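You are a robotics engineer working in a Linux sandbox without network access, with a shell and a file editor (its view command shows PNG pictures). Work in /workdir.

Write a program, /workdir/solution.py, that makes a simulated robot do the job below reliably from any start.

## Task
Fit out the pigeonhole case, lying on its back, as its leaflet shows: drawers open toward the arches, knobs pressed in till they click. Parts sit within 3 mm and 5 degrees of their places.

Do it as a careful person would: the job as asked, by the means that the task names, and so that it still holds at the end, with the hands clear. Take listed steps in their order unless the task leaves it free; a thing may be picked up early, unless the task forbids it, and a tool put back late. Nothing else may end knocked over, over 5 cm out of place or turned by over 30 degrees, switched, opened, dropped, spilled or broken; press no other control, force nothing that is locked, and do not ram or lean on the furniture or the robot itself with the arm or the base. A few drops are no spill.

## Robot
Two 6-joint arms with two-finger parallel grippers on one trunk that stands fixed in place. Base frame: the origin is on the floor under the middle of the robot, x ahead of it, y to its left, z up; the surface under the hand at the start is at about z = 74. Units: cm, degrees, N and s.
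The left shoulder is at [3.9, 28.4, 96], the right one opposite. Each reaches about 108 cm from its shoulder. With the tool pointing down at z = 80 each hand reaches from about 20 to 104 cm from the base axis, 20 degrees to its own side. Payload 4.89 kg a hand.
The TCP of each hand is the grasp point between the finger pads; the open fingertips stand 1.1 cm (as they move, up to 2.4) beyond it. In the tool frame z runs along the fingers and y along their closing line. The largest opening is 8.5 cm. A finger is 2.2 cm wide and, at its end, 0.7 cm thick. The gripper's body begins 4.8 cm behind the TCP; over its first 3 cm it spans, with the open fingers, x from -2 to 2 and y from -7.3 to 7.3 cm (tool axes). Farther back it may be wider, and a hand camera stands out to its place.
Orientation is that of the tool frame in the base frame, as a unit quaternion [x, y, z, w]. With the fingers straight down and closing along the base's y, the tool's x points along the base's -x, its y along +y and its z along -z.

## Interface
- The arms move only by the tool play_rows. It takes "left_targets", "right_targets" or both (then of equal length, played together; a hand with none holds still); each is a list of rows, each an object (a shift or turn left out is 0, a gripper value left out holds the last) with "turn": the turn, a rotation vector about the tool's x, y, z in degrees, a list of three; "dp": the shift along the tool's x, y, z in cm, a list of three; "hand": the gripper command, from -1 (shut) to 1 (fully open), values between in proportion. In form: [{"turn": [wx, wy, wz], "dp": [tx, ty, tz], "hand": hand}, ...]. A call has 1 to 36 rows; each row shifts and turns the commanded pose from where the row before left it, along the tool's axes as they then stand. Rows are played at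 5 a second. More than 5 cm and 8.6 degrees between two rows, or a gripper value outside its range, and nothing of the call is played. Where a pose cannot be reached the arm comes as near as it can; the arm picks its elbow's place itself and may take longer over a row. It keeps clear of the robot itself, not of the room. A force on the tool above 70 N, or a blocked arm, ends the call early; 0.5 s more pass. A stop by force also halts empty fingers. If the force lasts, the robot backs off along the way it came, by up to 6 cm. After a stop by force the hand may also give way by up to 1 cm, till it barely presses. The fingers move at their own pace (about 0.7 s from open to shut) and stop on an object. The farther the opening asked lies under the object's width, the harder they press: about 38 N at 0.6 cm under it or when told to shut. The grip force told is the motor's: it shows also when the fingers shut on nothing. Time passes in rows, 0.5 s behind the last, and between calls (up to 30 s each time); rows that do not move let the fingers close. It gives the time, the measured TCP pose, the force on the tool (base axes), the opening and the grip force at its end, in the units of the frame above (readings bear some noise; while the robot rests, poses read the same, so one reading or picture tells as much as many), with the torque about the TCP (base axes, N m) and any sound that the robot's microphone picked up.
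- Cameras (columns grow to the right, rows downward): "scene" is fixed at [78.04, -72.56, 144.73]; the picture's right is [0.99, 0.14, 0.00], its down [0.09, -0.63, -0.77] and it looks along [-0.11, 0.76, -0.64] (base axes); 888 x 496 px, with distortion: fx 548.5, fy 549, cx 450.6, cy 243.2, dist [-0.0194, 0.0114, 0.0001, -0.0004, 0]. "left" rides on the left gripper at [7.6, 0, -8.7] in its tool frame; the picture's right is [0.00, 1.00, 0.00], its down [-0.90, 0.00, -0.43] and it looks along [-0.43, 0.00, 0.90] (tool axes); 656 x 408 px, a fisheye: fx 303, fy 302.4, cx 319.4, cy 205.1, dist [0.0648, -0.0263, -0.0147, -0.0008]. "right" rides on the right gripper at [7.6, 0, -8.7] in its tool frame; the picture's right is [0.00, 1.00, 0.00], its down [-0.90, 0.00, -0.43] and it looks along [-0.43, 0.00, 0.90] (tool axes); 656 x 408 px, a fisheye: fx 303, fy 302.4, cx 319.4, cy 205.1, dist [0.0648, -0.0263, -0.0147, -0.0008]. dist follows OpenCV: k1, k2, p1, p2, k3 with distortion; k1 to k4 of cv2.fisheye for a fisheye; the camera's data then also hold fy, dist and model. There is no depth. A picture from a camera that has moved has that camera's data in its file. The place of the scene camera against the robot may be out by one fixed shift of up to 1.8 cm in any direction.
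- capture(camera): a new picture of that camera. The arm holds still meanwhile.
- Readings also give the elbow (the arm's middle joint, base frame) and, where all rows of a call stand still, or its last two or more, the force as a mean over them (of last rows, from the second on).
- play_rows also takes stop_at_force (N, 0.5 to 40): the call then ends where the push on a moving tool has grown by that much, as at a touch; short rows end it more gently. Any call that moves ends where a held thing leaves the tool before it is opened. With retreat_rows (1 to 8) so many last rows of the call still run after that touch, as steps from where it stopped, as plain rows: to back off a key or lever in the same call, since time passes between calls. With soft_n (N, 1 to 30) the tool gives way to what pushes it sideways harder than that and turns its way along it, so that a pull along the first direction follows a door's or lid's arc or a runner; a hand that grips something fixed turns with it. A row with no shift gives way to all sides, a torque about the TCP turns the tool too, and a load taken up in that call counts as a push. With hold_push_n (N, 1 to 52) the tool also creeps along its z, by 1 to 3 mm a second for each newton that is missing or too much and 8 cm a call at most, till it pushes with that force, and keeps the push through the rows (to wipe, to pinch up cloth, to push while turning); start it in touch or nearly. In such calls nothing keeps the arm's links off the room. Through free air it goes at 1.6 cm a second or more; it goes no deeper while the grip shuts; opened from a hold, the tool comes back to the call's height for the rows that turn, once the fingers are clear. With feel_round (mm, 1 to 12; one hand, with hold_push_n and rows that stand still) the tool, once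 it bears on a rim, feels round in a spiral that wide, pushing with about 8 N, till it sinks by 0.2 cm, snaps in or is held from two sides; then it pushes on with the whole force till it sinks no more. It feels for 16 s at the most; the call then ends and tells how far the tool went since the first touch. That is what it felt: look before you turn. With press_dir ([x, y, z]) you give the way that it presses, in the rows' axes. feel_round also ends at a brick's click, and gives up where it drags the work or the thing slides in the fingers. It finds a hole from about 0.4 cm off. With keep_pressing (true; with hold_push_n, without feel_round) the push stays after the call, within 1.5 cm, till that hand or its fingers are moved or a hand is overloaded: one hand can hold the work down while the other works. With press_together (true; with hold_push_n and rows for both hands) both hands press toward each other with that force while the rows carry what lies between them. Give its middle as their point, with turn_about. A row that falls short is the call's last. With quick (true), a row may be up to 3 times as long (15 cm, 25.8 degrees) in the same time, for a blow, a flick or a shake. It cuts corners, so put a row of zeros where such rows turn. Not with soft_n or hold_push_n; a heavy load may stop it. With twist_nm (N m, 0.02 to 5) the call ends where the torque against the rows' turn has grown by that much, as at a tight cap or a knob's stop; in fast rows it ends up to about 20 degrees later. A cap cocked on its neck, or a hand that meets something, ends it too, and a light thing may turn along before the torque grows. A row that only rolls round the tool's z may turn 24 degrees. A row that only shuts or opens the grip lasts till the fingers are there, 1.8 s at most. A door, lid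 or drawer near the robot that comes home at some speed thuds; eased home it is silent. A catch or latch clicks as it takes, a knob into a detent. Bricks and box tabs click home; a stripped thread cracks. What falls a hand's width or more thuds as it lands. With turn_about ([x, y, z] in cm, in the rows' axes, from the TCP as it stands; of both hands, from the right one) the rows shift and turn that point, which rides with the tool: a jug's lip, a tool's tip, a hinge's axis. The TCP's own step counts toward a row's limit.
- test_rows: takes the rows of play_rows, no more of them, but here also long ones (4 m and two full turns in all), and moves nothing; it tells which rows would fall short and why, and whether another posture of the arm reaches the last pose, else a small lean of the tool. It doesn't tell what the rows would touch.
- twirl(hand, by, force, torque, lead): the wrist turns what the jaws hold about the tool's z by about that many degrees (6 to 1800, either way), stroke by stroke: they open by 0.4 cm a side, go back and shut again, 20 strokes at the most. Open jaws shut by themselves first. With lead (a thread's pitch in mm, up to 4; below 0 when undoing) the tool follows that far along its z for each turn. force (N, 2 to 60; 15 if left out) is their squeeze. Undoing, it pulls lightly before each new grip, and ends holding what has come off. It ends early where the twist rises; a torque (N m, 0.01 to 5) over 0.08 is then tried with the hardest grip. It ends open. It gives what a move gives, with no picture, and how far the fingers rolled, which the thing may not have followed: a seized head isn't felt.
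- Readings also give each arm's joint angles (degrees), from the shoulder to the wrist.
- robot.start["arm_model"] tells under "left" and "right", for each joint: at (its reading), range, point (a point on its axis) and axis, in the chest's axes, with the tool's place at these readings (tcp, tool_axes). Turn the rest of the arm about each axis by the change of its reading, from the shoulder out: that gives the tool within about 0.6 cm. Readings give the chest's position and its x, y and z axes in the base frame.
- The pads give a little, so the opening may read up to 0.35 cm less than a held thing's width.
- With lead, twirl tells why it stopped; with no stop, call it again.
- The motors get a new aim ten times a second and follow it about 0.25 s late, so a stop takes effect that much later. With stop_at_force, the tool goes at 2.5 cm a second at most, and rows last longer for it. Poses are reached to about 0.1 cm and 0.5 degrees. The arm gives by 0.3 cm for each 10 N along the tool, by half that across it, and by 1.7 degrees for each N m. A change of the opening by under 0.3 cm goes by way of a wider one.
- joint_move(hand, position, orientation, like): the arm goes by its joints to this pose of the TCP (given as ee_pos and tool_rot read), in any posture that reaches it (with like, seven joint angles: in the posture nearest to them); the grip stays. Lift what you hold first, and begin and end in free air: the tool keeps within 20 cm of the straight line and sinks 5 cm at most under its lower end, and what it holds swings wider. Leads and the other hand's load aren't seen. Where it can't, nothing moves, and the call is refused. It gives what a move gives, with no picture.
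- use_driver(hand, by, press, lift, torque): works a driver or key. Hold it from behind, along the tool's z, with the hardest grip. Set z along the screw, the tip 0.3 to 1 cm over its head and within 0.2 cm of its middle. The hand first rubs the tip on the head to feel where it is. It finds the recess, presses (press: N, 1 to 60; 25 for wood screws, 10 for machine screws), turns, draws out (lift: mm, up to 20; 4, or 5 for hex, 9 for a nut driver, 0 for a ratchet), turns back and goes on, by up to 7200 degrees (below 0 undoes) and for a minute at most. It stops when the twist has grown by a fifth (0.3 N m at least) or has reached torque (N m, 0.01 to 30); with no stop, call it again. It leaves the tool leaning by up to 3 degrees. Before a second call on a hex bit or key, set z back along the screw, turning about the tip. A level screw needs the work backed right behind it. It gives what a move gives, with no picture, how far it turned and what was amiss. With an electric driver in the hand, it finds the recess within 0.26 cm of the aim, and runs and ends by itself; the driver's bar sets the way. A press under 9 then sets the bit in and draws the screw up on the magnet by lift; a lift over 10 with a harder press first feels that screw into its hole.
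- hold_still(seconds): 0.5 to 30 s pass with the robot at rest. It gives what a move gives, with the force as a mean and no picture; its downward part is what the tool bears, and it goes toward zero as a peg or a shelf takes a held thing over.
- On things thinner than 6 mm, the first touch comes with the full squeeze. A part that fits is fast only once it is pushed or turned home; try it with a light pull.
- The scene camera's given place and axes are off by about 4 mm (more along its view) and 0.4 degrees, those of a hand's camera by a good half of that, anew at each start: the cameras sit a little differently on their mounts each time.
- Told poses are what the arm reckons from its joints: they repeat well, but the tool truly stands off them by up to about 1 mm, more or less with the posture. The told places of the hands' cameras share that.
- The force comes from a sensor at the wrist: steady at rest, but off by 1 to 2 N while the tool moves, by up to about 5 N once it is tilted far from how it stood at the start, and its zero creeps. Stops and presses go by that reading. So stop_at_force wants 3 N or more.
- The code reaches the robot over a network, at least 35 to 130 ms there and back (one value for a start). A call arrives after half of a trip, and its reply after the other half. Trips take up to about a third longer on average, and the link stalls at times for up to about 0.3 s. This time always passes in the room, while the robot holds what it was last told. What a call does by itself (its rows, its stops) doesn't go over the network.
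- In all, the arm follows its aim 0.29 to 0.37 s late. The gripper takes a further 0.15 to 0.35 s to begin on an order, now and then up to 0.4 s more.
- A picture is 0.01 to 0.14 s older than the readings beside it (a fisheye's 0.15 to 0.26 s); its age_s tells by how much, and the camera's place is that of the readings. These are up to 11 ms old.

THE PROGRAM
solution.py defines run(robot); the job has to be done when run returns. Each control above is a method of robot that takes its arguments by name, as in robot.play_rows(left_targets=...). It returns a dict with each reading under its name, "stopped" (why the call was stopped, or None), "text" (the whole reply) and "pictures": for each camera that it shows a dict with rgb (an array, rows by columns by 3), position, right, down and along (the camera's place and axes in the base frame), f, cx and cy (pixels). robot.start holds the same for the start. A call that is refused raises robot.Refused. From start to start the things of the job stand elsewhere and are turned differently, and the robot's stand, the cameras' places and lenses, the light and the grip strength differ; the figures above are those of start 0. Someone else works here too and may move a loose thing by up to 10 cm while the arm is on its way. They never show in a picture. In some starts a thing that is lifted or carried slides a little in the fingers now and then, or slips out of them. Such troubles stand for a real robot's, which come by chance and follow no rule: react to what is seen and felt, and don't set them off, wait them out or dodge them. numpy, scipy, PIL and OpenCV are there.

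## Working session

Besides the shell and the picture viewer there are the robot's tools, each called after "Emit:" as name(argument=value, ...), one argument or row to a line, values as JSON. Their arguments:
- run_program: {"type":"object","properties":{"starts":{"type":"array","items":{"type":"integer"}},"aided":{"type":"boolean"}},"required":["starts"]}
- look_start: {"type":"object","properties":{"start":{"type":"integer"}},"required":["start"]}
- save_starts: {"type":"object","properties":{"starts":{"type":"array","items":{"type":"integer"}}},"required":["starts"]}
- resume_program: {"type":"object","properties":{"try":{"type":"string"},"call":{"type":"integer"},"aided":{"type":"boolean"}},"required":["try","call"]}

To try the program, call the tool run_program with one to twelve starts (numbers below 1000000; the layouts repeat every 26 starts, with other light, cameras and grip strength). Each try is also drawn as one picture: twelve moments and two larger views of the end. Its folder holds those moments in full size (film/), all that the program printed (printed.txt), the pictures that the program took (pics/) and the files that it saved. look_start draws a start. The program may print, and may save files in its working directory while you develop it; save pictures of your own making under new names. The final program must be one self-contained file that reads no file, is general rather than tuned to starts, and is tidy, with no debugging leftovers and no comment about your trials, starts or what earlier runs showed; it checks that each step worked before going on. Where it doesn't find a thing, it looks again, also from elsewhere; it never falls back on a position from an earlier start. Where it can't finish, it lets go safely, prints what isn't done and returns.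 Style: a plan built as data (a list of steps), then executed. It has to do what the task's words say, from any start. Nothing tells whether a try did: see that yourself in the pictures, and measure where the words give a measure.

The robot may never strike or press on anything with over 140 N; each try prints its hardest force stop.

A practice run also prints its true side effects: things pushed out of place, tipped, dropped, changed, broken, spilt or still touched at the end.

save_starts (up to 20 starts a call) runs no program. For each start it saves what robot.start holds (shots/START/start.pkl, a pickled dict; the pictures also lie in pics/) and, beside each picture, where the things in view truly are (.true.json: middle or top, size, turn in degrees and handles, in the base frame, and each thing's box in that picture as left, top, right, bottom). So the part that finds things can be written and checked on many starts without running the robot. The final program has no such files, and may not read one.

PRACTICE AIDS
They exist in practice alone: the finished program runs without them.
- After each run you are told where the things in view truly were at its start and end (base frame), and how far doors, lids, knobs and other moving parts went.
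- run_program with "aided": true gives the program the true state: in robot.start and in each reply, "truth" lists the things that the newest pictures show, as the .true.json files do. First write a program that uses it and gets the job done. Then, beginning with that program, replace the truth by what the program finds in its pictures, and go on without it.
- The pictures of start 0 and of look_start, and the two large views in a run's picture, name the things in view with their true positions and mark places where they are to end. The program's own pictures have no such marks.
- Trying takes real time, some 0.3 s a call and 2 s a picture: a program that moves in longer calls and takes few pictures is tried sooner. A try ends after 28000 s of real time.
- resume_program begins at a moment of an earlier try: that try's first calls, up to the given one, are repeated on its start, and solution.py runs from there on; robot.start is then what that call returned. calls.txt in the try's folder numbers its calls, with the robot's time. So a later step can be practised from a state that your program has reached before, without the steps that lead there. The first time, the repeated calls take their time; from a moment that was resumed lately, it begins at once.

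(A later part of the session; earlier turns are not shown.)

```bash
cd /workdir; cat src/75_planner.py src/80_fitter.py
```

```text
# --------------------------------------------------------- choosing how to hold a part

LEANS = sorted((*range(-50, 51, 10), -35, 35), key=abs)


@dataclass
class Move:
    """A way to take a part to a goal: its place in the case or, with no place, the table."""
    cost: float
    arm: Arm
    part: Thing
    grip: Grip
    hold: np.ndarray
    goal: np.ndarray
    place: np.ndarray
    proud: float            # it is let go this far over its goal


def shortfall(room, wanted):
    return np.inf if room < 0.12 else 6 * max(0.0, 1 - room / wanted) ** 2


class Planner:
    """Weighs arms, grips and leans by how much room and reach they leave."""

    def __init__(self, bench):
        self.bench = bench
        self.shunned = []       # moves that have gone wrong

    def awkwardness(self, arm, pose, grip, load, others, tips_need):
        """How awkward it is for the hand to stand at this pose, and to rise from it."""
        if slope(-pose[:3, 2]) > 62 or not arm.reaches(pose):
            return np.inf
        top = arm.lifted(pose, grip.opening, load)
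        slant = np.hypot(*(top - pose)[:2, 3])
        if slant > 3:
            return np.inf
        hand = pose @ stack(hand_boxes(round(grip.width, 1))[:2], hand_boxes(round(grip.opening, 1)))
        around, links = stack(others, self.bench.room), arm.link_boxes(pose)
        parked, = [other.parked for other in self.bench.arms if other is not arm]
        return (slope(-pose[:3, 2]) / 20 + slant + max(0, 30 - arm.joints(top)[2]) / 15
                + shortfall(gaps(hand[:6], others).min(), tips_need)
                + shortfall(gaps(hand[6:], around).min(), 1.0)
                + shortfall(gaps(links, around).min() - 0.8, 3.0)
                + shortfall(gaps(stack(links, arm.boxes(top, grip.opening)), parked, 9).min() - 5, 4))

    @functools.lru_cache(maxsize=None)
    def taking(self, part, arm, grip, flip, lean, without):
        """What it costs to take a part in this way, if the things `without` were gone."""
        kind, others = part.kind, self.bench.boxes(part, *without)
        hold, held = grip.hold(flip, lean), part.pose @ grip.swing
        cost = self.awkwardness(arm, held @ hold, grip, inverse(hold) @ kind.boxes, others, 0.7)
        if cost == np.inf or (grip.slew and gaps(held @ kind.boxes, others).min() < 0.5):
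            return np.inf
        eye = (held @ hold @ arm.mount)[:3, 3]
        return (cost + 3 * hidden(eye, moved(part.pose, kind.shape.points[::5]), others).mean()
                + 2 * sum(move.arm is arm and np.allclose(move.hold, hold) for move in self.shunned))

    def choose(self, part, place=None, spot=None, without=(), least=30.0):
        """The least awkward move of a part to a place or a spot; None if all cost too much."""
        bench, kind, best = self.bench, part.kind, None
        others = bench.boxes(part, *without)
        if kind is DRAWER and place is not None and part.tilt > 30:
            return None         # its open side is told once it stands
        goals = [spot] if place is None else [bench.case.pose @ place @ turn(z=yaw) for yaw
                                              in range(0, 360, max(kind.period, 45))]
        grips = [grip for grip in kind.grips
                 if slope((part.pose @ grip.pivot)[:3, 2]) < (110 if kind.tall else 60)
                 and (part.tilt > 10 or not any(grip.face))]

        def releases(grip):
            """How far over its goal the part may be let go, and at what cost."""
            if place is not None and kind.flush:
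                return [(grip.depth, 0)]
            return [(0, 0), (3.0, 2)][:1 + (place is not None and kind.tall)]

        for lean, grip, arm, flip in itertools.product(LEANS, grips, bench.arms, (0, 180)):
            cost = grip.cost + (0 if place is None else grip.risk) + 0.3 * (arm is not bench.active)
            if cost + abs(lean) / 10 >= least + part.tilt / 10:
                continue
            cost += self.taking(part, arm, grip, flip, lean, tuple(without))
            if cost >= least:
                continue
            hold = grip.hold(flip, lean)
            for goal, (proud, extra) in itertools.product(goals, releases(grip)):
                total = cost + extra + self.awkwardness(arm, shift(z=proud + 0.25 * bool(proud)) @ goal @ hold,
                                                        grip, inverse(hold) @ kind.boxes, others, 0.2)
                if total < least:
                    least, best = total, Move(total, arm, part, grip, hold, goal, place, proud)
        return best

    def free_spots(self, part):
        """Poses in which a part has room, in its rack or on the table between the arms."""
        bench, kind = self.bench, part.kind
        if kind.rack:
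            others = stack(*[thing.boxes for thing in bench.things if thing.kind.shape and thing is not part])
            return [slot @ turn(z=yaw) for slot in bench.slots[kind] for yaw in (0, 180)
                    if gaps(slot @ kind.boxes, others).min() > 1]
        others = stack(bench.boxes(part), bench.case.pose @ block(42, 26, 9))
        rest = kind.resting(kind.lying[0] if kind.lying and part.tilt > 45 else (0,) * 6)
        spots = [bench.table @ shift(x, y) @ turn(z=yaw) @ rest for x in np.arange(8, bench.length - 8, 4)
                 for y in range(7, 50, 4) for yaw in range(0, 360, 45)]

        def roomy(spot):
            outline = moved(inverse(bench.table) @ spot @ kind.boxes[0], CORNERS)[:, :2]
            return (np.all((outline > 3.5) & (outline < (bench.length - 4, TABLE_DEPTH - 8)))
                    and gaps(spot @ kind.boxes, others).min() > 2.5)

        spots.sort(key=lambda spot: np.linalg.norm(spot[:2, 3] - (55, 0)))
        return list(itertools.islice(filter(roomy, spots), 0, 200, 5))

    def parking(self, move):
        """Where to put down the part in the fingers: back where it stood, or on a free spot."""
        part, others = move.part, self.bench.boxes()
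        spots = [part.pose @ move.grip.swing] * (part.tilt < 2) or self.free_spots(part)
        return min(spots, default=part.pose, key=lambda spot: self.awkwardness(
            move.arm, spot @ move.hold, move.grip, move.arm.load.boxes, others, 0.2))

    def relay(self, part, place, without=(), least=40.0):
        """A move to a spot on the table from where the part gets to its place more easily."""
        best = None
        for spot in self.free_spots(part):
            second = self.choose(Thing(part.kind, spot), place, None, [part, *without], min(least, 9))
            first = second and self.choose(part, None, spot, without, least - second.cost)
            if first:
                least, best = first.cost + second.cost - 0.5, first
        return best

    def plan(self, kind, places):
        """Shares out the places among the parts, and returns the move to begin with."""
        parts = self.bench.loose(kind)
        if not parts:
            raise Trouble(f"no {kind.name} was found")
        self.taking.cache_clear()
        for part in parts:      # a fallen part may lean on the others, so it goes first
            if kind.tall and part.tilt > 9:
                twins = [Thing(kind, pose) for pose in (kind.flips(part.pose) if kind is SLAT else [part.pose])]
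                moves = [move for twin in twins for place in places
                         if (move := self.choose(twin, place, without=[part]))]
                moves = moves or [move for twin in twins if (move := self.relay(twin, places[0], [part]))]
                if moves:
                    move = min(moves, key=lambda move: move.cost)
                    part.pose, move.part = move.part.pose, part
                    return move
        costs = [[getattr(self.choose(part, place, without=parts, least=15), "cost", 30)
                  for place in places] for part in parts]
        pairs = [(parts[i], places[j]) for i, j in zip(*linear_sum_assignment(costs))]
        moves = [move for part, place in pairs if (move := self.choose(part, place))]
        if not moves:
            moves = [move for part, place in pairs if (move := self.relay(part, place))]
        move = min(moves, key=lambda move: move.cost, default=None)
        if move is None:
            raise Trouble(f"no {kind.name} can be taken to its place")
        if move.place is not None and move.cost > 5 and kind.height < 2:
            return self.relay(move.part, move.place, least=move.cost + 1) or move
        return move


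# -------------------------------------------------------------------- fitting the parts

# Ways to try a part that does not go in: along x, along y, and with its ends swung apart.
SHAKES = [(0, 0, 1), (0, 0, -1), (0, 1, 0), (0, -1, 0), (1, 0, 0), (-1, 0, 0), (0, 0, 0)]
NUDGES = [(0, 0, 0), (0, 0, 0), *SHAKES, (0, 1, 1), (0, -1, -1), (0, 1, -1), (0, -1, 1)]
HOVER = 1.3     # a part is aimed from this far over where it meets the case


def nudge(kind, way, size):
    x, y, swing = np.array(way) * size
    return shift(x, y) @ turn(z=np.degrees(swing / max(kind.length / 2, 4.5)))


class Fitter:
    """Works through the plan, one part at a time."""

    def __init__(self, bench):
        self.bench, self.finder, self.planner = bench, Finder(bench), Planner(bench)

    # ---- taking a part up and setting it down

    @staticmethod
    def just_over(part, grasp, opening):
        """The pose over a grasp, along the pads, at which the fingertips are clear of the part."""
        rise = UP - grasp[:3, 1] * grasp[2, 1]
        depth = highest(part.boxes) - lowest(grasp @ hand_boxes(round(opening, 1))[:2])
        return shift(*rise / rise[2] * (depth + 1.1)) @ grasp

    def pick(self, move):
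        """Looks at the part on the way down to it, grips it and lifts it."""
        bench, arm, part, grip = self.bench, move.arm, move.part, move.grip
        kind, others, views = part.kind, bench.boxes(part), []
        if kind is CORNICE and move.place is not None:
            for x in (-13, 13):
                views += bench.look_at(arm, moved(part.pose, (x, 0, 0)), TABLE + 18,
                                       heading(part.pose) + np.array([90, -90, 45, -45, 0, 180]))
        grasp = part.pose @ grip.swing @ move.hold
        bench.travel(arm, arm.lifted(self.just_over(part, grasp, grip.opening), grip.opening))
        arm.grip(grip.opening)
        for descend in (True, False):
            views.append(arm.look())
            pose, support = self.finder.measure(views, kind, part.pose, others, 6)
            near = fit(views[-1:], kind.shape, pose, (0.1, 0.1, 0.1, 0, 0, 0), others, (3,))[0]
            seen = agreement(views[-1], kind.shape, near, others)
            note("pick", support, seen, as_step(inverse(part.pose) @ pose))
            if support < 0.33 or seen < 0.25:
                raise Trouble(f"the {kind.name} is not where it was")
            part.pose = pose
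            grasp = pose @ grip.swing @ move.hold
            if descend:
                near = self.just_over(part, grasp, grip.opening)
                over = arm.lifted(near, grip.opening)
                arm.play(line(arm.pose, over) + line(over, near, 0.5) + line(near, grasp, 0.2),
                         stop_at_force=5)
                if distance(arm.pose, grasp) > 0.4:
                    raise Trouble(f"the fingers met something beside the {kind.name}")
        arm.settle(grasp)
        arm.grip(0)
        off = as_step(inverse(grasp) @ arm.pose) * (1, 0, 1, 0, 1, 0)
        self.check_held(move)
        arm.load = Thing(kind, inverse(move.hold @ as_pose(off)))
        bench.things.remove(part)
        spread = (0.07, 0.03, 0, 1 * (kind is KNOB), 0, 0)
        view = arm.look()
        pose, support = fit([view], kind.shape, view.hand @ arm.load.pose, spread, others, pivot=grip.pivot)
        note("shut", arm.opening, off, support, as_step(inverse(view.hand @ arm.load.pose) @ pose))
        arm.load.pose = inverse(view.hand) @ pose
        clear = shift(z=2.5) @ arm.pose
        arm.play(line(arm.pose, clear, 0.5)
                 + line(clear, arm.lifted(clear, grip.opening, arm.load.boxes), 1.5))
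        self.check_held(move)

    @staticmethod
    def holds(move):
        return abs(move.arm.opening + 0.05 - move.grip.width) < move.grip.slack

    def check_held(self, move):
        if not self.holds(move):
            raise Trouble(f"the {move.part.kind.name} is not in the fingers")

    def in_hand(self, move, view, pitches=(0,)):
        """Measures how the part sits in the fingers: it may have slid down or swung round."""
        kind, pivot, others = move.part.kind, move.grip.pivot, self.bench.boxes()
        last, spread = view.hand @ move.arm.load.pose, (0.02, 0.03, 0.06, 1 * (kind is KNOB), 1, 0)
        tried = []
        for slide, pitch in itertools.product(np.arange(0, min(move.grip.depth, 1.1), 0.25), pitches):
            guess = shift(z=-slide) @ last @ pivot @ turn(y=pitch) @ inverse(pivot)
            pose = fit([view], kind.shape, guess, spread, others, (4, 3, 2), pivot=pivot)[0]
            doubt = 0.15 * bool(slide) + 0.015 * abs(pitch)
            tried.append((agreement(view, kind.shape, pose, others) - doubt, pose))
        score, pose = max(tried, key=lambda entry: entry[0])
        note("held", score, tried[0][0], as_step(inverse(last @ pivot) @ pose @ pivot))
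        move.arm.load.pose = inverse(view.hand) @ pose

    def let_go(self, move):
        """Opens the fingers and raises them just over the part."""
        arm, part = move.arm, move.part
        part.pose, arm.load = arm.pose @ arm.load.pose, None
        self.bench.things.append(part)
        arm.grip(move.grip.opening)
        arm.move(shift(z=0.4) @ self.just_over(part, arm.pose, move.grip.opening), 1.0)

    def set_down(self, move, spot):
        """Puts the part on the table, or back into its rack."""
        arm, kind = move.arm, move.part.kind
        entry = 1.5 if kind.rack else 0.2
        over = shift(z=entry + HOVER) @ spot @ inverse(arm.load.pose)
        self.bench.travel(arm, arm.lifted(over, move.grip.opening, arm.load.boxes))
        self.check_held(move)
        arm.move(over, 0.5, stop_at_force=5)
        self.feel_in(arm, spot, entry, -0.3)
        self.check_held(move)
        self.let_go(move)
        move.part.pose = spot

    # ---- putting it in

    def sight(self, view, place):
        """Measures the case anew, and the parts round a place; returns where the part belongs."""
        bench, case, kind = self.bench, self.bench.case, view.arm.load.kind
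        blockers = stack(view.hand @ view.arm.load.boxes,
                         *[thing.boxes for thing in bench.things if thing.kind is KNOB])
        pose, support = fit([view], CASE.shape, case.pose, (0.15, 0.15, 0, 0, 0, 0.4), blockers)
        note("case", support, as_step(inverse(case.pose) @ pose))
        if support < 0.35:
            raise Trouble("the case is not where it was")
        bench.place_case(pose)
        home = case.pose @ place
        if kind is KNOB:
            front = case.pose @ shift(*place[:2, 3])
            pose, support = fit([view], DRAWER_FRONT, front, (0.1, 0.1, 0, 0, 0, 0.5), blockers, (4, 3, 2))
            note("front", support, as_step(inverse(front) @ pose))
            return shift(*(pose - front)[:3, 3]) @ home
        if kind not in (SLAT, DRAWER, VALANCE):
            return home
        plays = np.zeros((2, 2))        # how the dividers on either side sit in their grooves
        for thing in bench.things:
            aside = moved(inverse(home), thing.pose[:3, 3])[0]
            if thing.kind is DIVIDER and abs(aside) < 5:
                thing.pose, support = fit([view], DIVIDER_EDGE, thing.pose, (0.05, 0.1, 0, 0, 0, 0.2),
                                          blockers, (4, 3, 2))
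                x, y, _ = moved(inverse(case.pose), thing.pose[:3, 3])
                plays[int(aside > 0)] = np.clip((x - 8.2 * round(x / 8.2), y + 0.2), -0.12, 0.12)
                note("  divider", support, x, y)
        plays[:, 1] *= 1 if kind is SLAT else 0.5
        return home @ shift(*plays.mean(0)) @ turn(z=np.degrees((plays[1, 1] - plays[0, 1]) / 7.8))

    @staticmethod
    def feel_in(arm, home, entry, end):
        """Lowers the part from `entry` to `end` over its home, giving way where it is pushed.

        Where it stops short it is shaken a little.  Returns how high it has come to rest.
        """
        kind = arm.load.kind
        foot, aim = (pose @ shift(z=-kind.height) for pose in (arm.load.pose, home))
        start = shift(z=entry + 0.3) @ aim @ inverse(foot)
        arm.move(shift(z=max(0, arm.pose[2, 3] - start[2, 3])) @ start, 0.5)
        if arm.move(start, 0.1, stop_at_force=3.5):
            return (arm.pose @ foot - aim)[2, 3]
        arm.settle(start, foot)
        arm.wait()
        free, touched, heights, shakes = arm.wrench, False, [], 0
        for _ in range(70):
            now = arm.pose @ foot
            height = now[2, 3] - aim[2, 3]
            force, twist, pivoting = arm.contact(free, now[:3, 3])
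            guided = height < entry - 1
            firm, press = (6, force[2]) if guided else (3, max(force[2], pivoting / 5.5))
            note("   feel", as_step(inverse(aim) @ now), force, twist, pivoting)
            heights = heights + [height] if press > 0.6 * firm else []
            stalled = len(heights) > 2 and heights[-3] - height < 0.04
            if height < end + 0.05 or (stalled and (shakes > 1 or height < max(end + 0.15, 0.15, entry - 3))):
                break
            if stalled:
                note("   shake")
                shakes, heights = shakes + 1, []
                arm.step(*[now @ nudge(kind, way, 0.1 + 0.06 * shakes) @ inverse(foot)
                           for way in SHAKES for _ in range(2)])
                continue
            touched = touched or press > 1.5 or height < entry - 0.3
            if touched:
                push = np.r_[force[:2], 0.6 * twist / max(kind.length / 2, 6)]
                give = 0.03 * (push - push.clip(-0.35, 0.35)).clip(-3, 3)
                goal = shift(*give[:2]) @ now @ nudge(kind, (0, 0, 1), give[2].clip(-0.04, 0.04))
            else:
                goal = now @ as_pose(0.7 * as_step(inverse(now) @ shift(z=height) @ aim))
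            if guided and height > max(end, 0) + 0.9 and press < 4:
                goal = shift(z=-min(2.5, height - max(end, 0) - 0.3)) @ goal
                if arm.play(line(arm.pose, goal @ inverse(foot), 0.3) + [goal @ inverse(foot)] * 2,
                            stop_at_force=8):
                    return (arm.pose @ foot - aim)[2, 3]
            else:
                pace = 0.2 if height < entry - 0.35 and press < 1.2 else 0.03 * (firm + 0.5 - press)
                arm.step(shift(z=-np.clip(pace, -0.05, height - end)) @ goal @ inverse(foot))
        return height

    def insert(self, move):
        """Brings the part over its place, aims it by sight and feels it in."""
        bench, arm, kind = self.bench, move.arm, move.part.kind
        turned = turn(z=45 * round((heading(move.goal) - heading(bench.case.pose)) / 45))
        home, nudges = bench.case.pose @ move.place @ turned, iter(NUDGES)

        def tool(height):
            return shift(z=height) @ home @ inverse(arm.load.pose)

        bench.travel(arm, arm.lifted(tool(kind.entry + 2.5), move.grip.opening, arm.load.boxes))
        for attempt in range(len(NUDGES) + 1):
            self.check_held(move)
            view = arm.look()
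            self.in_hand(move, view, (0, -2.5, 2.5, -5, 5, -8, 8) if attempt > 1 else (0,))
            home = self.sight(view, move.place) @ turned
            if not attempt:
                arm.move(tool(kind.entry + HOVER), 0.5, stop_at_force=6)
                continue
            arm.clicked, way = False, next(nudges)
            height = self.feel_in(arm, home @ nudge(kind, way, 0.22), kind.entry, move.proud or -0.3)
            note("rest", way, height)
            if height < max(kind.entry - 3, (kind.entry + move.proud) / 2 - 0.05) or arm.clicked:
                self.check_held(move)
                return home
            if height > kind.entry + 0.2:       # it hangs lower than was thought
                arm.load.pose, height = arm.load.pose @ shift(z=kind.entry - height), kind.entry
                nudges = iter(NUDGES)
            arm.move(shift(z=kind.entry + HOVER - height) @ arm.pose, 0.4)
        raise Trouble(f"the {kind.name} does not go in")

    @staticmethod
    def click_in(arm):
        """Presses the knob harder and harder till it clicks."""
        for force in (8, 14, 22, 30):
            if arm.clicked:
                return
            arm.play([arm.pose] * 6, hold_push_n=force, press_dir=(-arm.pose[2, :3]).tolist())
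            note("press", force, arm.pose[2, 3], arm.wrench)
        if not arm.clicked:
            raise Trouble("the knob does not click")

    @staticmethod
    def push_home(arm, kind, home):
        """Pushes a part down with the shut fingers; returns how far it still stands proud."""
        arm.grip(0)
        corner = shift(1.1 * np.clip(-10 * arm.pose[2, 0], -1, 1), 0, fingertip(0))
        goal = shift(*moved(home, kind.thumb) - (arm.pose @ corner)[:3, 3]) @ arm.pose
        arm.move(shift(z=arm.pose[2, 3] - goal[2, 3]) @ goal)
        for size, force in ((0, 4), (0.15, 6), (0.3, 10), (0.45, 15)):
            if size:
                arm.step(*[shift(*home[:3, :2] @ way[:2] * size) @ arm.pose
                           for way in SHAKES[2:] for _ in range(2)])
            arm.move(shift(z=goal[2, 3] - 0.2 - arm.pose[2, 3]) @ arm.pose, 0.15, stop_at_force=force)
            height = arm.pose[2, 3] - goal[2, 3]
            note("push", height, arm.wrench)
            if height < 0.2:
                break
        arm.move(shift(z=3) @ arm.pose, 1.5)
        return height

    def fit_in(self, move):
        """Fits the part that is in the fingers, and checks by touch and sight that it is home."""
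        bench, arm, part, kind = self.bench, move.arm, move.part, move.part.kind
        home = self.insert(move)
        if kind is KNOB:
            self.click_in(arm)
        self.let_go(move)
        if slope(-arm.pose[:3, 2]) > 52:
            bench.travel(arm, shift(z=3) @ arm.pose @ turn(y=-40 * np.sign(arm.pose[2, 0])))
        height = 0.0 if kind is KNOB else self.push_home(arm, kind, home)
        view = arm.look()
        pose, support = fit([view], kind.shape, home, (0.1, 0.1, 0, 0, 0, 0.5), bench.boxes(part), (4, 3, 2))
        note("placed", height, support, as_step(inverse(home) @ pose))
        part.pose, part.fitted = shift(z=height) @ home, height < 0.25 and support > 0.25
        if not part.fitted:
            raise Trouble(f"the {kind.name} is not home")
        part.pose = home

    # ---- one step of the plan

    def withdraw(self, arm):
        arm.move(arm.lifted(arm.pose, arm.opening, arm.load.boxes if arm.load else stack()), 1.5)

    def look_again(self, part):
        """Forgets where a part was thought to be, and finds it anew."""
        self.bench.things = [thing for thing in self.bench.things if thing is not part]
        self.finder.seek(part.kind, (part.pose @ part.kind.middle)[:3, 3] * (1, 1, 0) + (0, 0, TABLE + 3))

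    def carry_out(self, move):
        self.bench.calibrate(move.arm)
        fallen = move.part.tilt > 2
        self.pick(move)
        if move.place is None:
            self.set_down(move, move.goal)
        else:
            self.fit_in(move)
        self.withdraw(move.arm)
        if fallen and move.place is None:
            self.look_again(move.part)

    def recover(self, move):
        """After a mishap: empties the hand, and finds again what may have moved."""
        arm, part = move.arm, move.part
        if arm.load and self.holds(move):
            self.withdraw(arm)
            self.set_down(move, self.planner.parking(move))
            self.withdraw(arm)
            self.bench.fit_case(self.bench.case.pose)
            return
        if arm.load:
            part.pose, arm.load = arm.pose @ arm.load.pose, None
        arm.grip(move.grip.opening)
        self.withdraw(arm)
        if not part.fitted:
            self.look_again(part)

    def work(self, kind, places):
        """Fits a part of this kind in each of the places, and strikes those off."""
        self.finder.take_stock(kind)
        failed = None
        for _ in range(3 * len(places) + 6):
            move = failed or self.planner.plan(kind, places)
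            note("recover" if failed else "move", kind.name, move.place is None or move.place[0, 3], move.arm.name, move.part.pose[:3, 3], move.part.tilt, move.grip, heading(move.hold), slope(-(move.part.pose @ move.hold)[:3, 2]), move.cost)
            try:
                (self.recover if failed else self.carry_out)(move)
                failed = None
            except Trouble as trouble:
                note("trouble", trouble)
                failed = move
                self.planner.shunned.append(move)
            if move.part.fitted:
                places[:] = [place for place in places if place is not move.place]
            if not places:
                return
        raise Trouble(f"too much went wrong with the {kind.name}")

    def stand_clear(self):
        """Lowers what is still held till it rests, lets go, and takes the hands away."""
        for arm in self.bench.arms:
            with contextlib.suppress(Trouble):
                if arm.load:
                    drop = lowest(arm.pose @ arm.load.boxes) - TABLE
                    arm.move(shift(z=-drop) @ arm.pose, 0.5, stop_at_force=4)
                    arm.grip(min(WIDE_OPEN, arm.opening + 1.4))
                    arm.load = None
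                self.withdraw(arm)
                if distance(arm.pose, arm.rest) > 2:
                    self.bench.travel(arm, arm.rest)


def run(robot):
    bench = Bench(robot)
    fitter = Fitter(bench)
    steps = [(kind, list(places)) for kind, places in PLAN]
    try:
        bench.explore()
        fitter.finder.take_stock(DIVIDER, SLAT, DRAWER, HOLDER, CORNICE, VALANCE, KNOB)
        for kind, places in steps:
            fitter.work(kind, places)
    except Trouble as trouble:
        print(f"Stopped: {trouble}.  Not fitted:",
              ", ".join(f"{len(places)} x {kind.name}" for kind, places in steps if places))
    fitter.stand_clear()
```

```bash
cd /workdir; cat src/00_head.py src/10_geometry.py src/20_arm.py src/30_view.py
```

```text
"""Fits out the pigeonhole case as its leaflet shows.

The hand cameras find the case and the parts.  A list of steps, one for each part in
the leaflet's order, is then worked through: choose a grasp that suits both ends of the
way, pick the part, measure it in the fingers, feel it into its place and check it.
Lengths are in cm, angles in degrees, forces in N; poses are 4 x 4 matrices.
"""
import contextlib
import functools
import itertools
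from dataclasses import dataclass

import cv2
import numpy as np
from scipy.optimize import linear_sum_assignment
from scipy.spatial.transform import Rotation

TABLE = 74.0


class Trouble(Exception):
    """Something did not go as planned."""


# ---------------------------------------------------------------------------- geometry

def shift(x=0.0, y=0.0, z=0.0):
    pose = np.eye(4)
    pose[:3, 3] = x, y, z
    return pose


def turn(x=0.0, y=0.0, z=0.0):
    pose = np.eye(4)
    pose[:3, :3] = cv2.Rodrigues(np.radians([x, y, z]).astype(float))[0]
    return pose


def inverse(pose):
    return np.linalg.inv(pose)


def moved(pose, points):
    return np.asarray(points, float) @ pose[:3, :3].T + pose[:3, 3]


def as_step(pose):
    """A pose as six numbers: its shift and its rotation vector."""
    return np.r_[pose[:3, 3], np.degrees(Rotation.from_matrix(pose[:3, :3]).as_rotvec())]


def as_pose(step):
    return shift(*step[:3]) @ turn(*step[3:])


def heading(pose):
    return np.degrees(np.arctan2(pose[1, 0], pose[0, 0]))


def slope(axis):
    """The angle between an axis and the upright."""
    return np.degrees(np.arccos(np.clip(axis[2], -1, 1)))


def distance(a, b):
    return np.linalg.norm(a[:3, 3] - b[:3, 3])


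def unit(vectors):
    return vectors / (np.linalg.norm(vectors, axis=-1, keepdims=True) + 1e-12)


def line(start, goal, pace=3.0, spin=6.0):
    """Poses on the straight way to the goal, at most `pace` and `spin` apart."""
    step = as_step(inverse(start) @ goal)
    count = int(np.ceil(max(np.linalg.norm(step[:3]) / pace, np.linalg.norm(step[3:]) / spin, 1)))
    return [start @ as_pose(step * (k + 1) / count) for k in range(count)]


def box(x, y, z):
    """A box, given by its three spans, as the matrix that maps the cube [-1, 1] onto it."""
    low, high = np.array([x, y, z], float).T
    return shift(*(low + high) / 2) @ np.diag([*abs(high - low) / 2, 1])


CORNERS = np.array(list(itertools.product((-1, 1), repeat=3)))


def stack(*groups):
    return np.concatenate([np.reshape(group, (-1, 4, 4)) for group in (*groups, [])])


def lowest(boxes):
    return (boxes[:, 2, 3] - abs(boxes[:, 2, :3]).sum(1)).min()


def highest(boxes):
    return -lowest(-boxes)


def gaps(movers, others, far=6.0):
    """For each of the first boxes, how far it is at least from all others (up to `far`)."""
    least = np.full(len(movers), far)
    size_a, size_b = (np.linalg.norm(b[:, :3, :3], axis=1) for b in (movers, others))
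    span_a, span_b = (abs(b[:, :3, :3]).sum(2) for b in (movers, others))
    apart = abs(others[None, :, :3, 3] - movers[:, None, :3, 3]) - span_a[:, None] - span_b
    i, j = np.nonzero(apart.max(2) < far)
    a, b = movers[i, :3, :3].swapaxes(1, 2), others[j, :3, :3].swapaxes(1, 2)
    dirs_a, dirs_b = a / size_a[i, :, None], b / size_b[j, :, None]
    crossed = unit(np.cross(dirs_a[:, :, None], dirs_b[:, None]).reshape(-1, 9, 3))
    axes = np.concatenate([dirs_a, dirs_b, crossed], 1)
    between = (others[j, :3, 3] - movers[i, :3, 3])[:, None]
    along = abs(axes @ np.concatenate([between, a, b], 1).swapaxes(1, 2))
    room = np.where(abs(axes).sum(2) > 0.9, along[..., 0] - along[..., 1:].sum(2), -far)
    np.minimum.at(least, i, room.max(1))
    return least


def within(points, boxes, margin):
    """Which points lie in one of the boxes, or within a margin of it."""
    return np.any([np.all(abs(moved(inverse(one), points)) < 1 + margin / np.linalg.norm(one[:3, :3], axis=0), -1)
                   for one in boxes], 0)


def hidden(eye, points, boxes):
    """Which points lie behind one of the boxes, seen from the eye."""
    covered = np.zeros(len(points), bool)
    for into in np.linalg.inv(boxes):
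        start, way = moved(into, eye)[:, None], into[:3, :3] @ (points - eye).T + 1e-12
        first, second = (-1 - start) / way, (1 - start) / way
        enter, leave = np.minimum(first, second).max(0), np.maximum(first, second).min(0)
        covered |= (enter < leave) & (enter < 1) & (leave > 0)
    return covered


# ------------------------------------------------------------------------------- robot

UPPER_ARM, FOREARM, WRIST_SIDE, WRIST_LINK, HAND_LENGTH = 42.5, 39.2, 13.4, 10.0, 24.2
JOINT_LOW = np.array([-150, -60, 12, -75, 25, -171])
JOINT_HIGH = np.array([150, 105, 157, 40, 155, 171])
WIDE_OPEN = 8.5
CARRY = TABLE + 13.0
SENSOR = 14.5       # how far behind the tool point the force is measured


def down(x, y, z, yaw=0.0, lean=0.0):
    """The fingers point down, the camera looks toward `yaw`; `lean` tips them that way."""
    return shift(x, y, z) @ turn(z=yaw) @ turn(y=180 - lean)


def fingertip(opening):
    """How far the fingertips stand beyond the tool point."""
    return np.sqrt(5.7 ** 2 - (opening / 2 - 0.6) ** 2) - 3.268


@functools.lru_cache(maxsize=None)
def hand_boxes(opening):
    """The gripper in the tool frame: two fingertips, two fingers, links, body, camera."""
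    half, end = opening / 2, fingertip(opening)
    elbow = np.array([half + 3.1, end - 4.1])
    knuckle = np.array([6.2 + 0.07 * opening, -5.8 - 0.3 * opening])
    dy, dz = knuckle - elbow
    link = (shift(0, *elbow) @ turn(x=np.degrees(np.arctan2(dz, dy)))
            @ box((-2, 2), (0, np.hypot(dy, dz)), (-2, 0)))
    side = stack(box((-1.1, 1.1), (half, half + 0.8), (end - 0.7, end)),
                 box((-1.1, 1.1), (half, half + 1.25), (end - 3.8, end - 0.7)),
                 box((-2, 2), (half, half + 3.1), (-8.5, end - 3.8)), link)
    return stack(np.stack([side, np.diag([1, -1, 1, 1]) @ side], 1),
                 box((-2, 2), (-3.9, 3.9), (-8.5, -4.8)),
                 box((-3.8, 3.8), (-3.8, 3.8), (-HAND_LENGTH - 5, -8.3)),
                 box((-5.7, 10.3), (-2, 2), (-11.8, -7.9)))


class Arm:
    """One arm with its gripper and camera."""

    def __init__(self, robot, name):
        self.robot, self.name = robot, name
        self.side = 1 if name == "left" else -1
        self.base = np.array(robot.start["chest position"]) + [6.0, 42.0 * self.side, 0.0]
        self.clicked = False
        self.read(robot.start)
        self.mount = inverse(self.pose) @ View.told_pose(robot.start["pictures"][name])
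        self.rest = down(self.base[0] + 30, self.base[1] + 4 * self.side, TABLE + 44)
        self.parked = self.boxes(self.rest, WIDE_OPEN)
        self.load = None        # the part in the fingers, with its pose in the tool's frame

    def read(self, reply):
        self.reply = reply
        self.clicked |= any(sound in reply["text"] for sound in ("snap", "click"))
        self.pose = shift(*reply[self.name + "_ee_pos"])
        self.pose[:3, :3] = Rotation.from_quat(reply[self.name + "_tool_rot"]).as_matrix()
        self.opening = reply[self.name + "_grip_width"]
        self.wrench = np.r_[reply[self.name + "_ft_force"], reply[self.name + "_wrist_torque"]]

    def joints(self, pose):
        """Swing, shoulder, elbow, pitch, side tilt and roll for a pose; None if out of reach."""
        x, _, z, point = pose[:3].T
        wrist = point - HAND_LENGTH * z - self.base
        radius = np.hypot(*wrist[:2])
        if radius <= WRIST_SIDE:
            return None
        swing = np.arctan2(wrist[1], wrist[0]) + np.arcsin(WRIST_SIDE * self.side / radius)
        out = np.array([np.cos(swing), np.sin(swing), 0])
        pitch = np.arctan2(-z @ out, -z[2])
        tilt = np.arccos(self.side * (z[0] * out[1] - z[1] * out[0]))
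        link = np.cos(pitch) * out - [0, 0, np.sin(pitch)]
        ahead, up = (wrist - WRIST_LINK * link) @ out, (wrist - WRIST_LINK * link)[2]
        bend = (ahead ** 2 + up ** 2 - UPPER_ARM ** 2 - FOREARM ** 2) / (2 * UPPER_ARM * FOREARM)
        if abs(bend) > 1:
            return None
        elbow = np.arccos(bend)
        shoulder = np.arctan2(ahead, up) - np.arctan2(FOREARM * np.sin(elbow),
                                                      UPPER_ARM + FOREARM * bend)
        roll = np.arctan2(link @ pose[:3, 1], -link @ x)
        return np.degrees([swing, shoulder, elbow, pitch, tilt, roll])

    def reaches(self, pose):
        joints = self.joints(pose)
        return joints is not None and bool(np.all((joints > JOINT_LOW) & (joints < JOINT_HIGH)))

    def raised(self, pose, rise):
        """The pose so much higher, drawn in or pushed out as far as the arm's reach asks."""
        pose = shift(z=max(0, rise)) @ pose
        home = self.base[:2] - pose[:2, 3]
        step = shift(*0.5 * np.sign(np.hypot(*home) - 50) * unit(home))
        for _ in range(50):
            if self.reaches(pose):
                break
            pose = step @ pose
        return pose

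    def lifted(self, pose, opening, load=stack()):
        """The pose above at which hand and load pass over all that is on the table."""
        return self.raised(pose, CARRY - lowest(pose @ stack(hand_boxes(round(opening, 1)), load)))

    def frames(self, joints):
        """The frames of the forearm's end, the wrist and the tool."""
        swing, shoulder, elbow, pitch, tilt, roll = joints
        forearm = (shift(*self.base) @ turn(z=swing) @ turn(y=shoulder) @ shift(z=UPPER_ARM)
                   @ turn(y=elbow) @ shift(z=FOREARM))
        wrist = forearm @ turn(y=pitch - shoulder - elbow) @ shift(y=-WRIST_SIDE * self.side)
        tool = (wrist @ shift(WRIST_LINK) @ turn(x=self.side * (tilt - 90)) @ turn(y=180)
                @ turn(z=roll) @ shift(z=HAND_LENGTH))
        return forearm, wrist, tool

    def link_boxes(self, pose):
        forearm, wrist, _ = self.frames(self.joints(pose))
        return stack(forearm @ box((-4.5, 4.5), (-5.5, 5.5), (-FOREARM, 4.5)),
                     wrist @ box((-5.5, WRIST_LINK), (-4.5, 4.5), (-4.5, 4.5)),
                     wrist @ box((-4.5, 4.5), (0, WRIST_SIDE * self.side), (-4.5, 4.5)))

    def boxes(self, pose, opening):
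        return stack(pose @ hand_boxes(round(opening, 1)), self.link_boxes(pose))

    def swept(self, start, goal):
        """Poses one row apart on the joints' straight way, slow at both ends."""
        first, last = self.joints(start), self.joints(goal)
        fine = [self.frames(first + (last - first) * t)[2] for t in np.linspace(0, 1, 9)]
        steps = np.array([as_step(inverse(a) @ b) for a, b in zip(fine, fine[1:])])
        count = 8 * max(np.linalg.norm(steps[:, :3], axis=1).max() / 3.2,
                        np.linalg.norm(steps[:, 3:], axis=1).max() / 6.0)
        count = int(np.ceil(count)) + 1
        even = np.arange(1, count + 1) / count
        eased = even - 0.25 * np.sin(2 * np.pi * even) / (2 * np.pi)
        return [self.frames(first + (last - first) * t)[2] for t in eased]

    def play(self, poses, opening=None, **options):
        """Moves through the poses; returns why it stopped early, if it did."""
        steps = [as_step(inverse(a) @ b) for a, b in zip([self.pose, *poses], poses)]
        rows = [{"dp": step[:3].tolist(), "turn": step[3:].tolist()} for step in steps]
        if opening is not None:
            rows[0]["hand"] = float(np.clip(2 * opening / WIDE_OPEN - 1, -1, 1))
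        for first in range(0, len(rows), 36):
            try:
                self.read(self.robot.play_rows(**{self.name + "_targets": rows[first:first + 36]},
                                               **options))
            except self.robot.Refused as refusal:
                raise Trouble(f"the {self.name} arm refused to move ({refusal})") from None
            if self.reply["stopped"]:
                break
        return self.reply["stopped"]

    def move(self, goal, pace=3.0, **options):
        return self.play(line(self.pose, goal, pace), **options)

    def step(self, *poses):
        """Moves and then rests for a moment, which steadies the force that is read."""
        self.play([*poses, poses[-1], poses[-1]])

    def settle(self, goal, point=np.eye(4)):
        """Takes out what friction in the joints has left of a point's way to its goal."""
        for _ in range(5):
            left = as_step(inverse(self.pose @ point) @ goal @ point)
            if np.linalg.norm(left[:3]) < 0.05 and np.linalg.norm(left[3:]) < 0.25:
                break
            self.move(self.pose @ point @ as_pose(0.8 * left) @ inverse(point))

    def contact(self, free, point):
        """What bears on a point of the load, against the reading `free` taken in the air.

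        Returns the force, the twist about the upright through the point (N cm) and the torque
        about the closing line.  The force reading wanders by a newton, the torque about the
        sensor hardly at all, so only what both bear out is believed.
        """
        force, torque = np.split((self.wrench - free) * (1, 1, 1, 100, 100, 100), 2)
        behind = -SENSOR * self.pose[:3, 2]
        lever = self.pose[:3, 3] + behind - point
        at_sensor = torque - np.cross(behind, force)
        at_point = at_sensor + np.cross(lever, force)
        levered = force - np.cross(at_point, lever) / (lever @ lever)
        return (np.r_[np.median([0 * force, force, levered], 0)[:2], force[2]], at_point[2],
                min(abs(np.array([torque, at_sensor]) @ self.pose[:3, 1])))

    def grip(self, opening):
        self.play([self.pose], opening)

    def wait(self, seconds=0.5):
        self.read(self.robot.hold_still(seconds=seconds))

    def look(self):
        self.wait()
        return View(self.robot.capture(camera=self.name)["pictures"][self.name], self)


# ---------------------------------------------------------------------------- pictures

FLAT, FLAT_FOCAL = np.array([450, 300]), 300    # half the size of a straightened picture; its lens


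class View:
    """A picture of a hand's camera, with the hand's pose at that moment."""

    def __init__(self, picture, arm):
        self.arm, self.hand, self.opening = arm, arm.pose, arm.opening
        self.focal = np.array([picture["f"], picture["fy"]])
        self.centre = np.array([picture["cx"], picture["cy"]])
        self.lens = np.array(picture["dist"], float)
        self.rgb = np.asarray(picture["rgb"])

    @staticmethod
    def told_pose(picture):
        pose = shift(*picture["position"])
        pose[:3, :3] = np.array([picture["right"], picture["down"], picture["along"]]).T
        return pose

    @property
    def pose(self):
        return self.hand @ self.arm.mount

    @property
    def eye(self):
        return self.pose[:3, 3]

    def project(self, points):
        local = moved(inverse(self.pose), points)
        radius = np.hypot(local[..., 0], local[..., 1]) + 1e-9
        angle = np.minimum(np.arctan2(radius, local[..., 2]), 1.25)
        bent = angle * np.polyval([*self.lens[::-1], 1], angle ** 2)
        return local[..., :2] * (bent / radius)[..., None] * self.focal + self.centre

    def rays(self, pixels):
        """Unit directions, in the camera's frame, through the given pixels."""
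        flat = (np.asarray(pixels, float) - self.centre) / self.focal
        bent = np.linalg.norm(flat, axis=-1, keepdims=True) + 1e-9
        table = np.linspace(0, 1.15, 200)
        angle = np.interp(bent, table * np.polyval([*self.lens[::-1], 1], table ** 2), table)
        return np.concatenate([flat / bent * np.sin(angle), np.cos(angle)], -1)

    def smooth(self):
        return cv2.GaussianBlur(self.rgb.astype(np.float32), (0, 0), 0.7)

    def usable(self):
        """1 where the picture shows the room, 0 on the gripper and outside the lens."""
        height, width = self.rgb.shape[:2]
        pixels = np.mgrid[1.5:width:4, 1.5:height:4].T
        rays = self.rays(pixels.reshape(-1, 2))
        mount = self.arm.mount
        free = ~hidden(mount[:3, 3], moved(mount, 30 * rays), hand_boxes(round(self.opening, 1))[:9])
        free = (free & (rays[:, 2] > 0.53)).reshape(pixels.shape[:2]).astype(np.float32)
        return cv2.resize(cv2.erode(free, np.ones((3, 3))), (width, height))

    def shows(self, points, blockers):
        """Which of the points are in plain sight."""
        return ((sample(self.usable, self.project(points)[None])[0] > 0.99)
                & ~hidden(self.eye, points, blockers))

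    def tones(self):
        """How warm, green and light each pixel is, against the table's blue."""
        red, green, blue = cv2.split(np.log(self.smooth + 4))
        tones = cv2.merge([red - blue, green - (red + blue) / 2, (red + green + blue) / 3])
        room = tones[::4, ::4][self.usable[::4, ::4] > 0.9]
        room = room[room[:, 2] > np.percentile(room[:, 2], 10)]
        return tones - np.median(room[room[:, 0] < np.percentile(room[:, 0], 6) + 0.08], axis=0)

    def strokes(self):
        """The straight edges of wood: the rays to their ends, and a flat picture of their numbers."""
        def rays(pixels):
            flat = (pixels - FLAT) / FLAT_FOCAL
            return unit(np.dstack([flat, np.ones(flat.shape[:2])])) @ self.pose[:3, :3].T

        pixels = self.project(self.eye + rays(np.mgrid[:2 * FLAT[0], :2 * FLAT[1]].T))
        usable = sample(self.usable, pixels) > 0.9
        warm = cv2.dilate(sample(self.tones[..., 0], pixels), np.ones((5, 5))) * usable
        ends = cv2.createLineSegmentDetector(quant=1.5).detect(sample(self.rgb[..., 0], pixels))[0]
        ends = ends.reshape(-1, 2, 2)
        lengths = np.linalg.norm(ends[:, 0] - ends[:, 1], axis=1)
        keep = (sample(warm, ends.mean(1)[None])[0] > 0.45) & (lengths > 12)
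        ends, numbers = ends[keep][np.argsort(lengths[keep])], usable - np.int32(2)
        for number, (a, b) in enumerate(np.int32(16 * ends)):
            cv2.line(numbers, a, b, number, 3, shift=4)
        return rays(ends), numbers

    def planes(self):
        """The normals of the planes through the eye and each stroke."""
        return unit(np.cross(*self.strokes[0].swapaxes(0, 1)))

    def drawn(self, points, ways):
        """Whether a stroke runs through each point in its direction, and whether it is in view."""
        local = moved(inverse(self.pose), points)
        flat = FLAT_FOCAL * local[..., :2] / np.maximum(local[..., 2:], 0.1) + FLAT
        x, y = np.moveaxis(np.rint(flat).clip(0, 2 * FLAT - 1).astype(int), -1, 0)
        number = self.strokes[1][y, x]
        if not len(self.planes):
            return number > 0, number > -2
        return (number >= 0) & (abs(np.sum(self.planes[number] * ways, -1)) < 0.07), number > -2


def sample(image, pixels):
    pixels = np.asarray(pixels, np.float32)
    return cv2.remap(image, pixels[..., 0], pixels[..., 1], cv2.INTER_LINEAR)


def ramp(values, low, high):
    return np.clip((values - low) / (high - low), 0, 1)


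def table_top(warm, green, light):
    """For the table's colour, against the floor's and the wall's; wood may lie anywhere."""
    return np.interp(warm, [0.1, 0.2, 0.5, 0.7], [1, -1, -1, 0])


def orange(warm, green, light):
    return 2 * ramp(warm, 0.65, 0.85) * ramp(green, 0.04, 0.1) - 1


def lit_wood(warm, green, light):
    return np.clip(light + warm / 2, 0, 1.1) * ramp(warm, 0.15, 0.35)


def walnut(warm, green, light):
    """1 for dark wood, -1 for the table and the mat, 0 for what else may stand before it."""
    wood = ramp(warm, 0.2, 0.36)
    return wood * ramp(green + 0.1 * np.maximum(light, -0.2), 0.035, 0.005) + wood - 1


def paper(warm, green, light):
    return 2 * ramp(light, 0.15, 0.35) * ramp(warm, 0.12, 0.2) * ramp(warm, 0.65, 0.5) - 1


class Grid:
    """A level raster in a frame of its own."""

    def __init__(self, frame, xs, ys, cell):
        self.frame, self.cell = frame, cell
        self.xy = np.mgrid[xs[0]:xs[1]:cell, ys[0]:ys[1]:cell].T
        self.shape = self.xy.shape[:2]

    def points(self, z):
        return moved(self.frame, np.dstack([self.xy, np.full(self.shape, z - self.frame[2, 3])]))

    def slice(self, views, z, colour, steep=4, blockers=stack()):
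        """What the views together show of a colour at this height; steep looks count most."""
        points = self.points(z)
        coarse = points[1::3, 1::3]
        total, weights = np.zeros(self.shape, np.float32), 0.03
        for view in views:
            pixels = view.project(points)
            free = ~hidden(view.eye, coarse.reshape(-1, 3), blockers).reshape(coarse.shape[:2])
            weight = (sample(view.usable, pixels) * unit(view.eye - points)[..., 2] ** steep
                      * cv2.resize(np.float32(free), self.shape[::-1]) ** 3)
            total += weight * colour(*cv2.split(sample(view.tones, pixels)))
            weights = weights + weight
        return (total / weights).astype(np.float32)

    def match(self, layers, yaws, apart=2.0):
        """The places where a pattern fits, best first, as (score, pose).

        Each layer is a slice, the pattern's points on it, and the weight of their mean.
        """
        best, best_yaw = np.full(self.shape, -9, np.float32), np.zeros(self.shape)
        for yaw in yaws:
            score = 0
            for image, points, weight in layers:
                cells = np.rint(points @ turn(z=-yaw)[:2, :2] / self.cell).astype(int)
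                reach = abs(cells).max(0)
                kernel = np.zeros(2 * reach[::-1] + 1, np.float32)
                np.add.at(kernel, tuple((cells + reach).T[::-1]), weight / len(cells))
                score = score + cv2.filter2D(image, -1, kernel, borderType=cv2.BORDER_CONSTANT)
            best_yaw[score > best] = yaw
            best = np.maximum(best, score)
        peaks = best >= cv2.dilate(best, np.ones((2 * int(apart / self.cell) + 1,) * 2))
        order = np.argsort(-best[peaks])[:24]
        return [(score, self.frame @ shift(*xy) @ turn(z=yaw)) for score, xy, yaw
                in zip(best[peaks][order], self.xy[peaks][order], best_yaw[peaks][order])]
```

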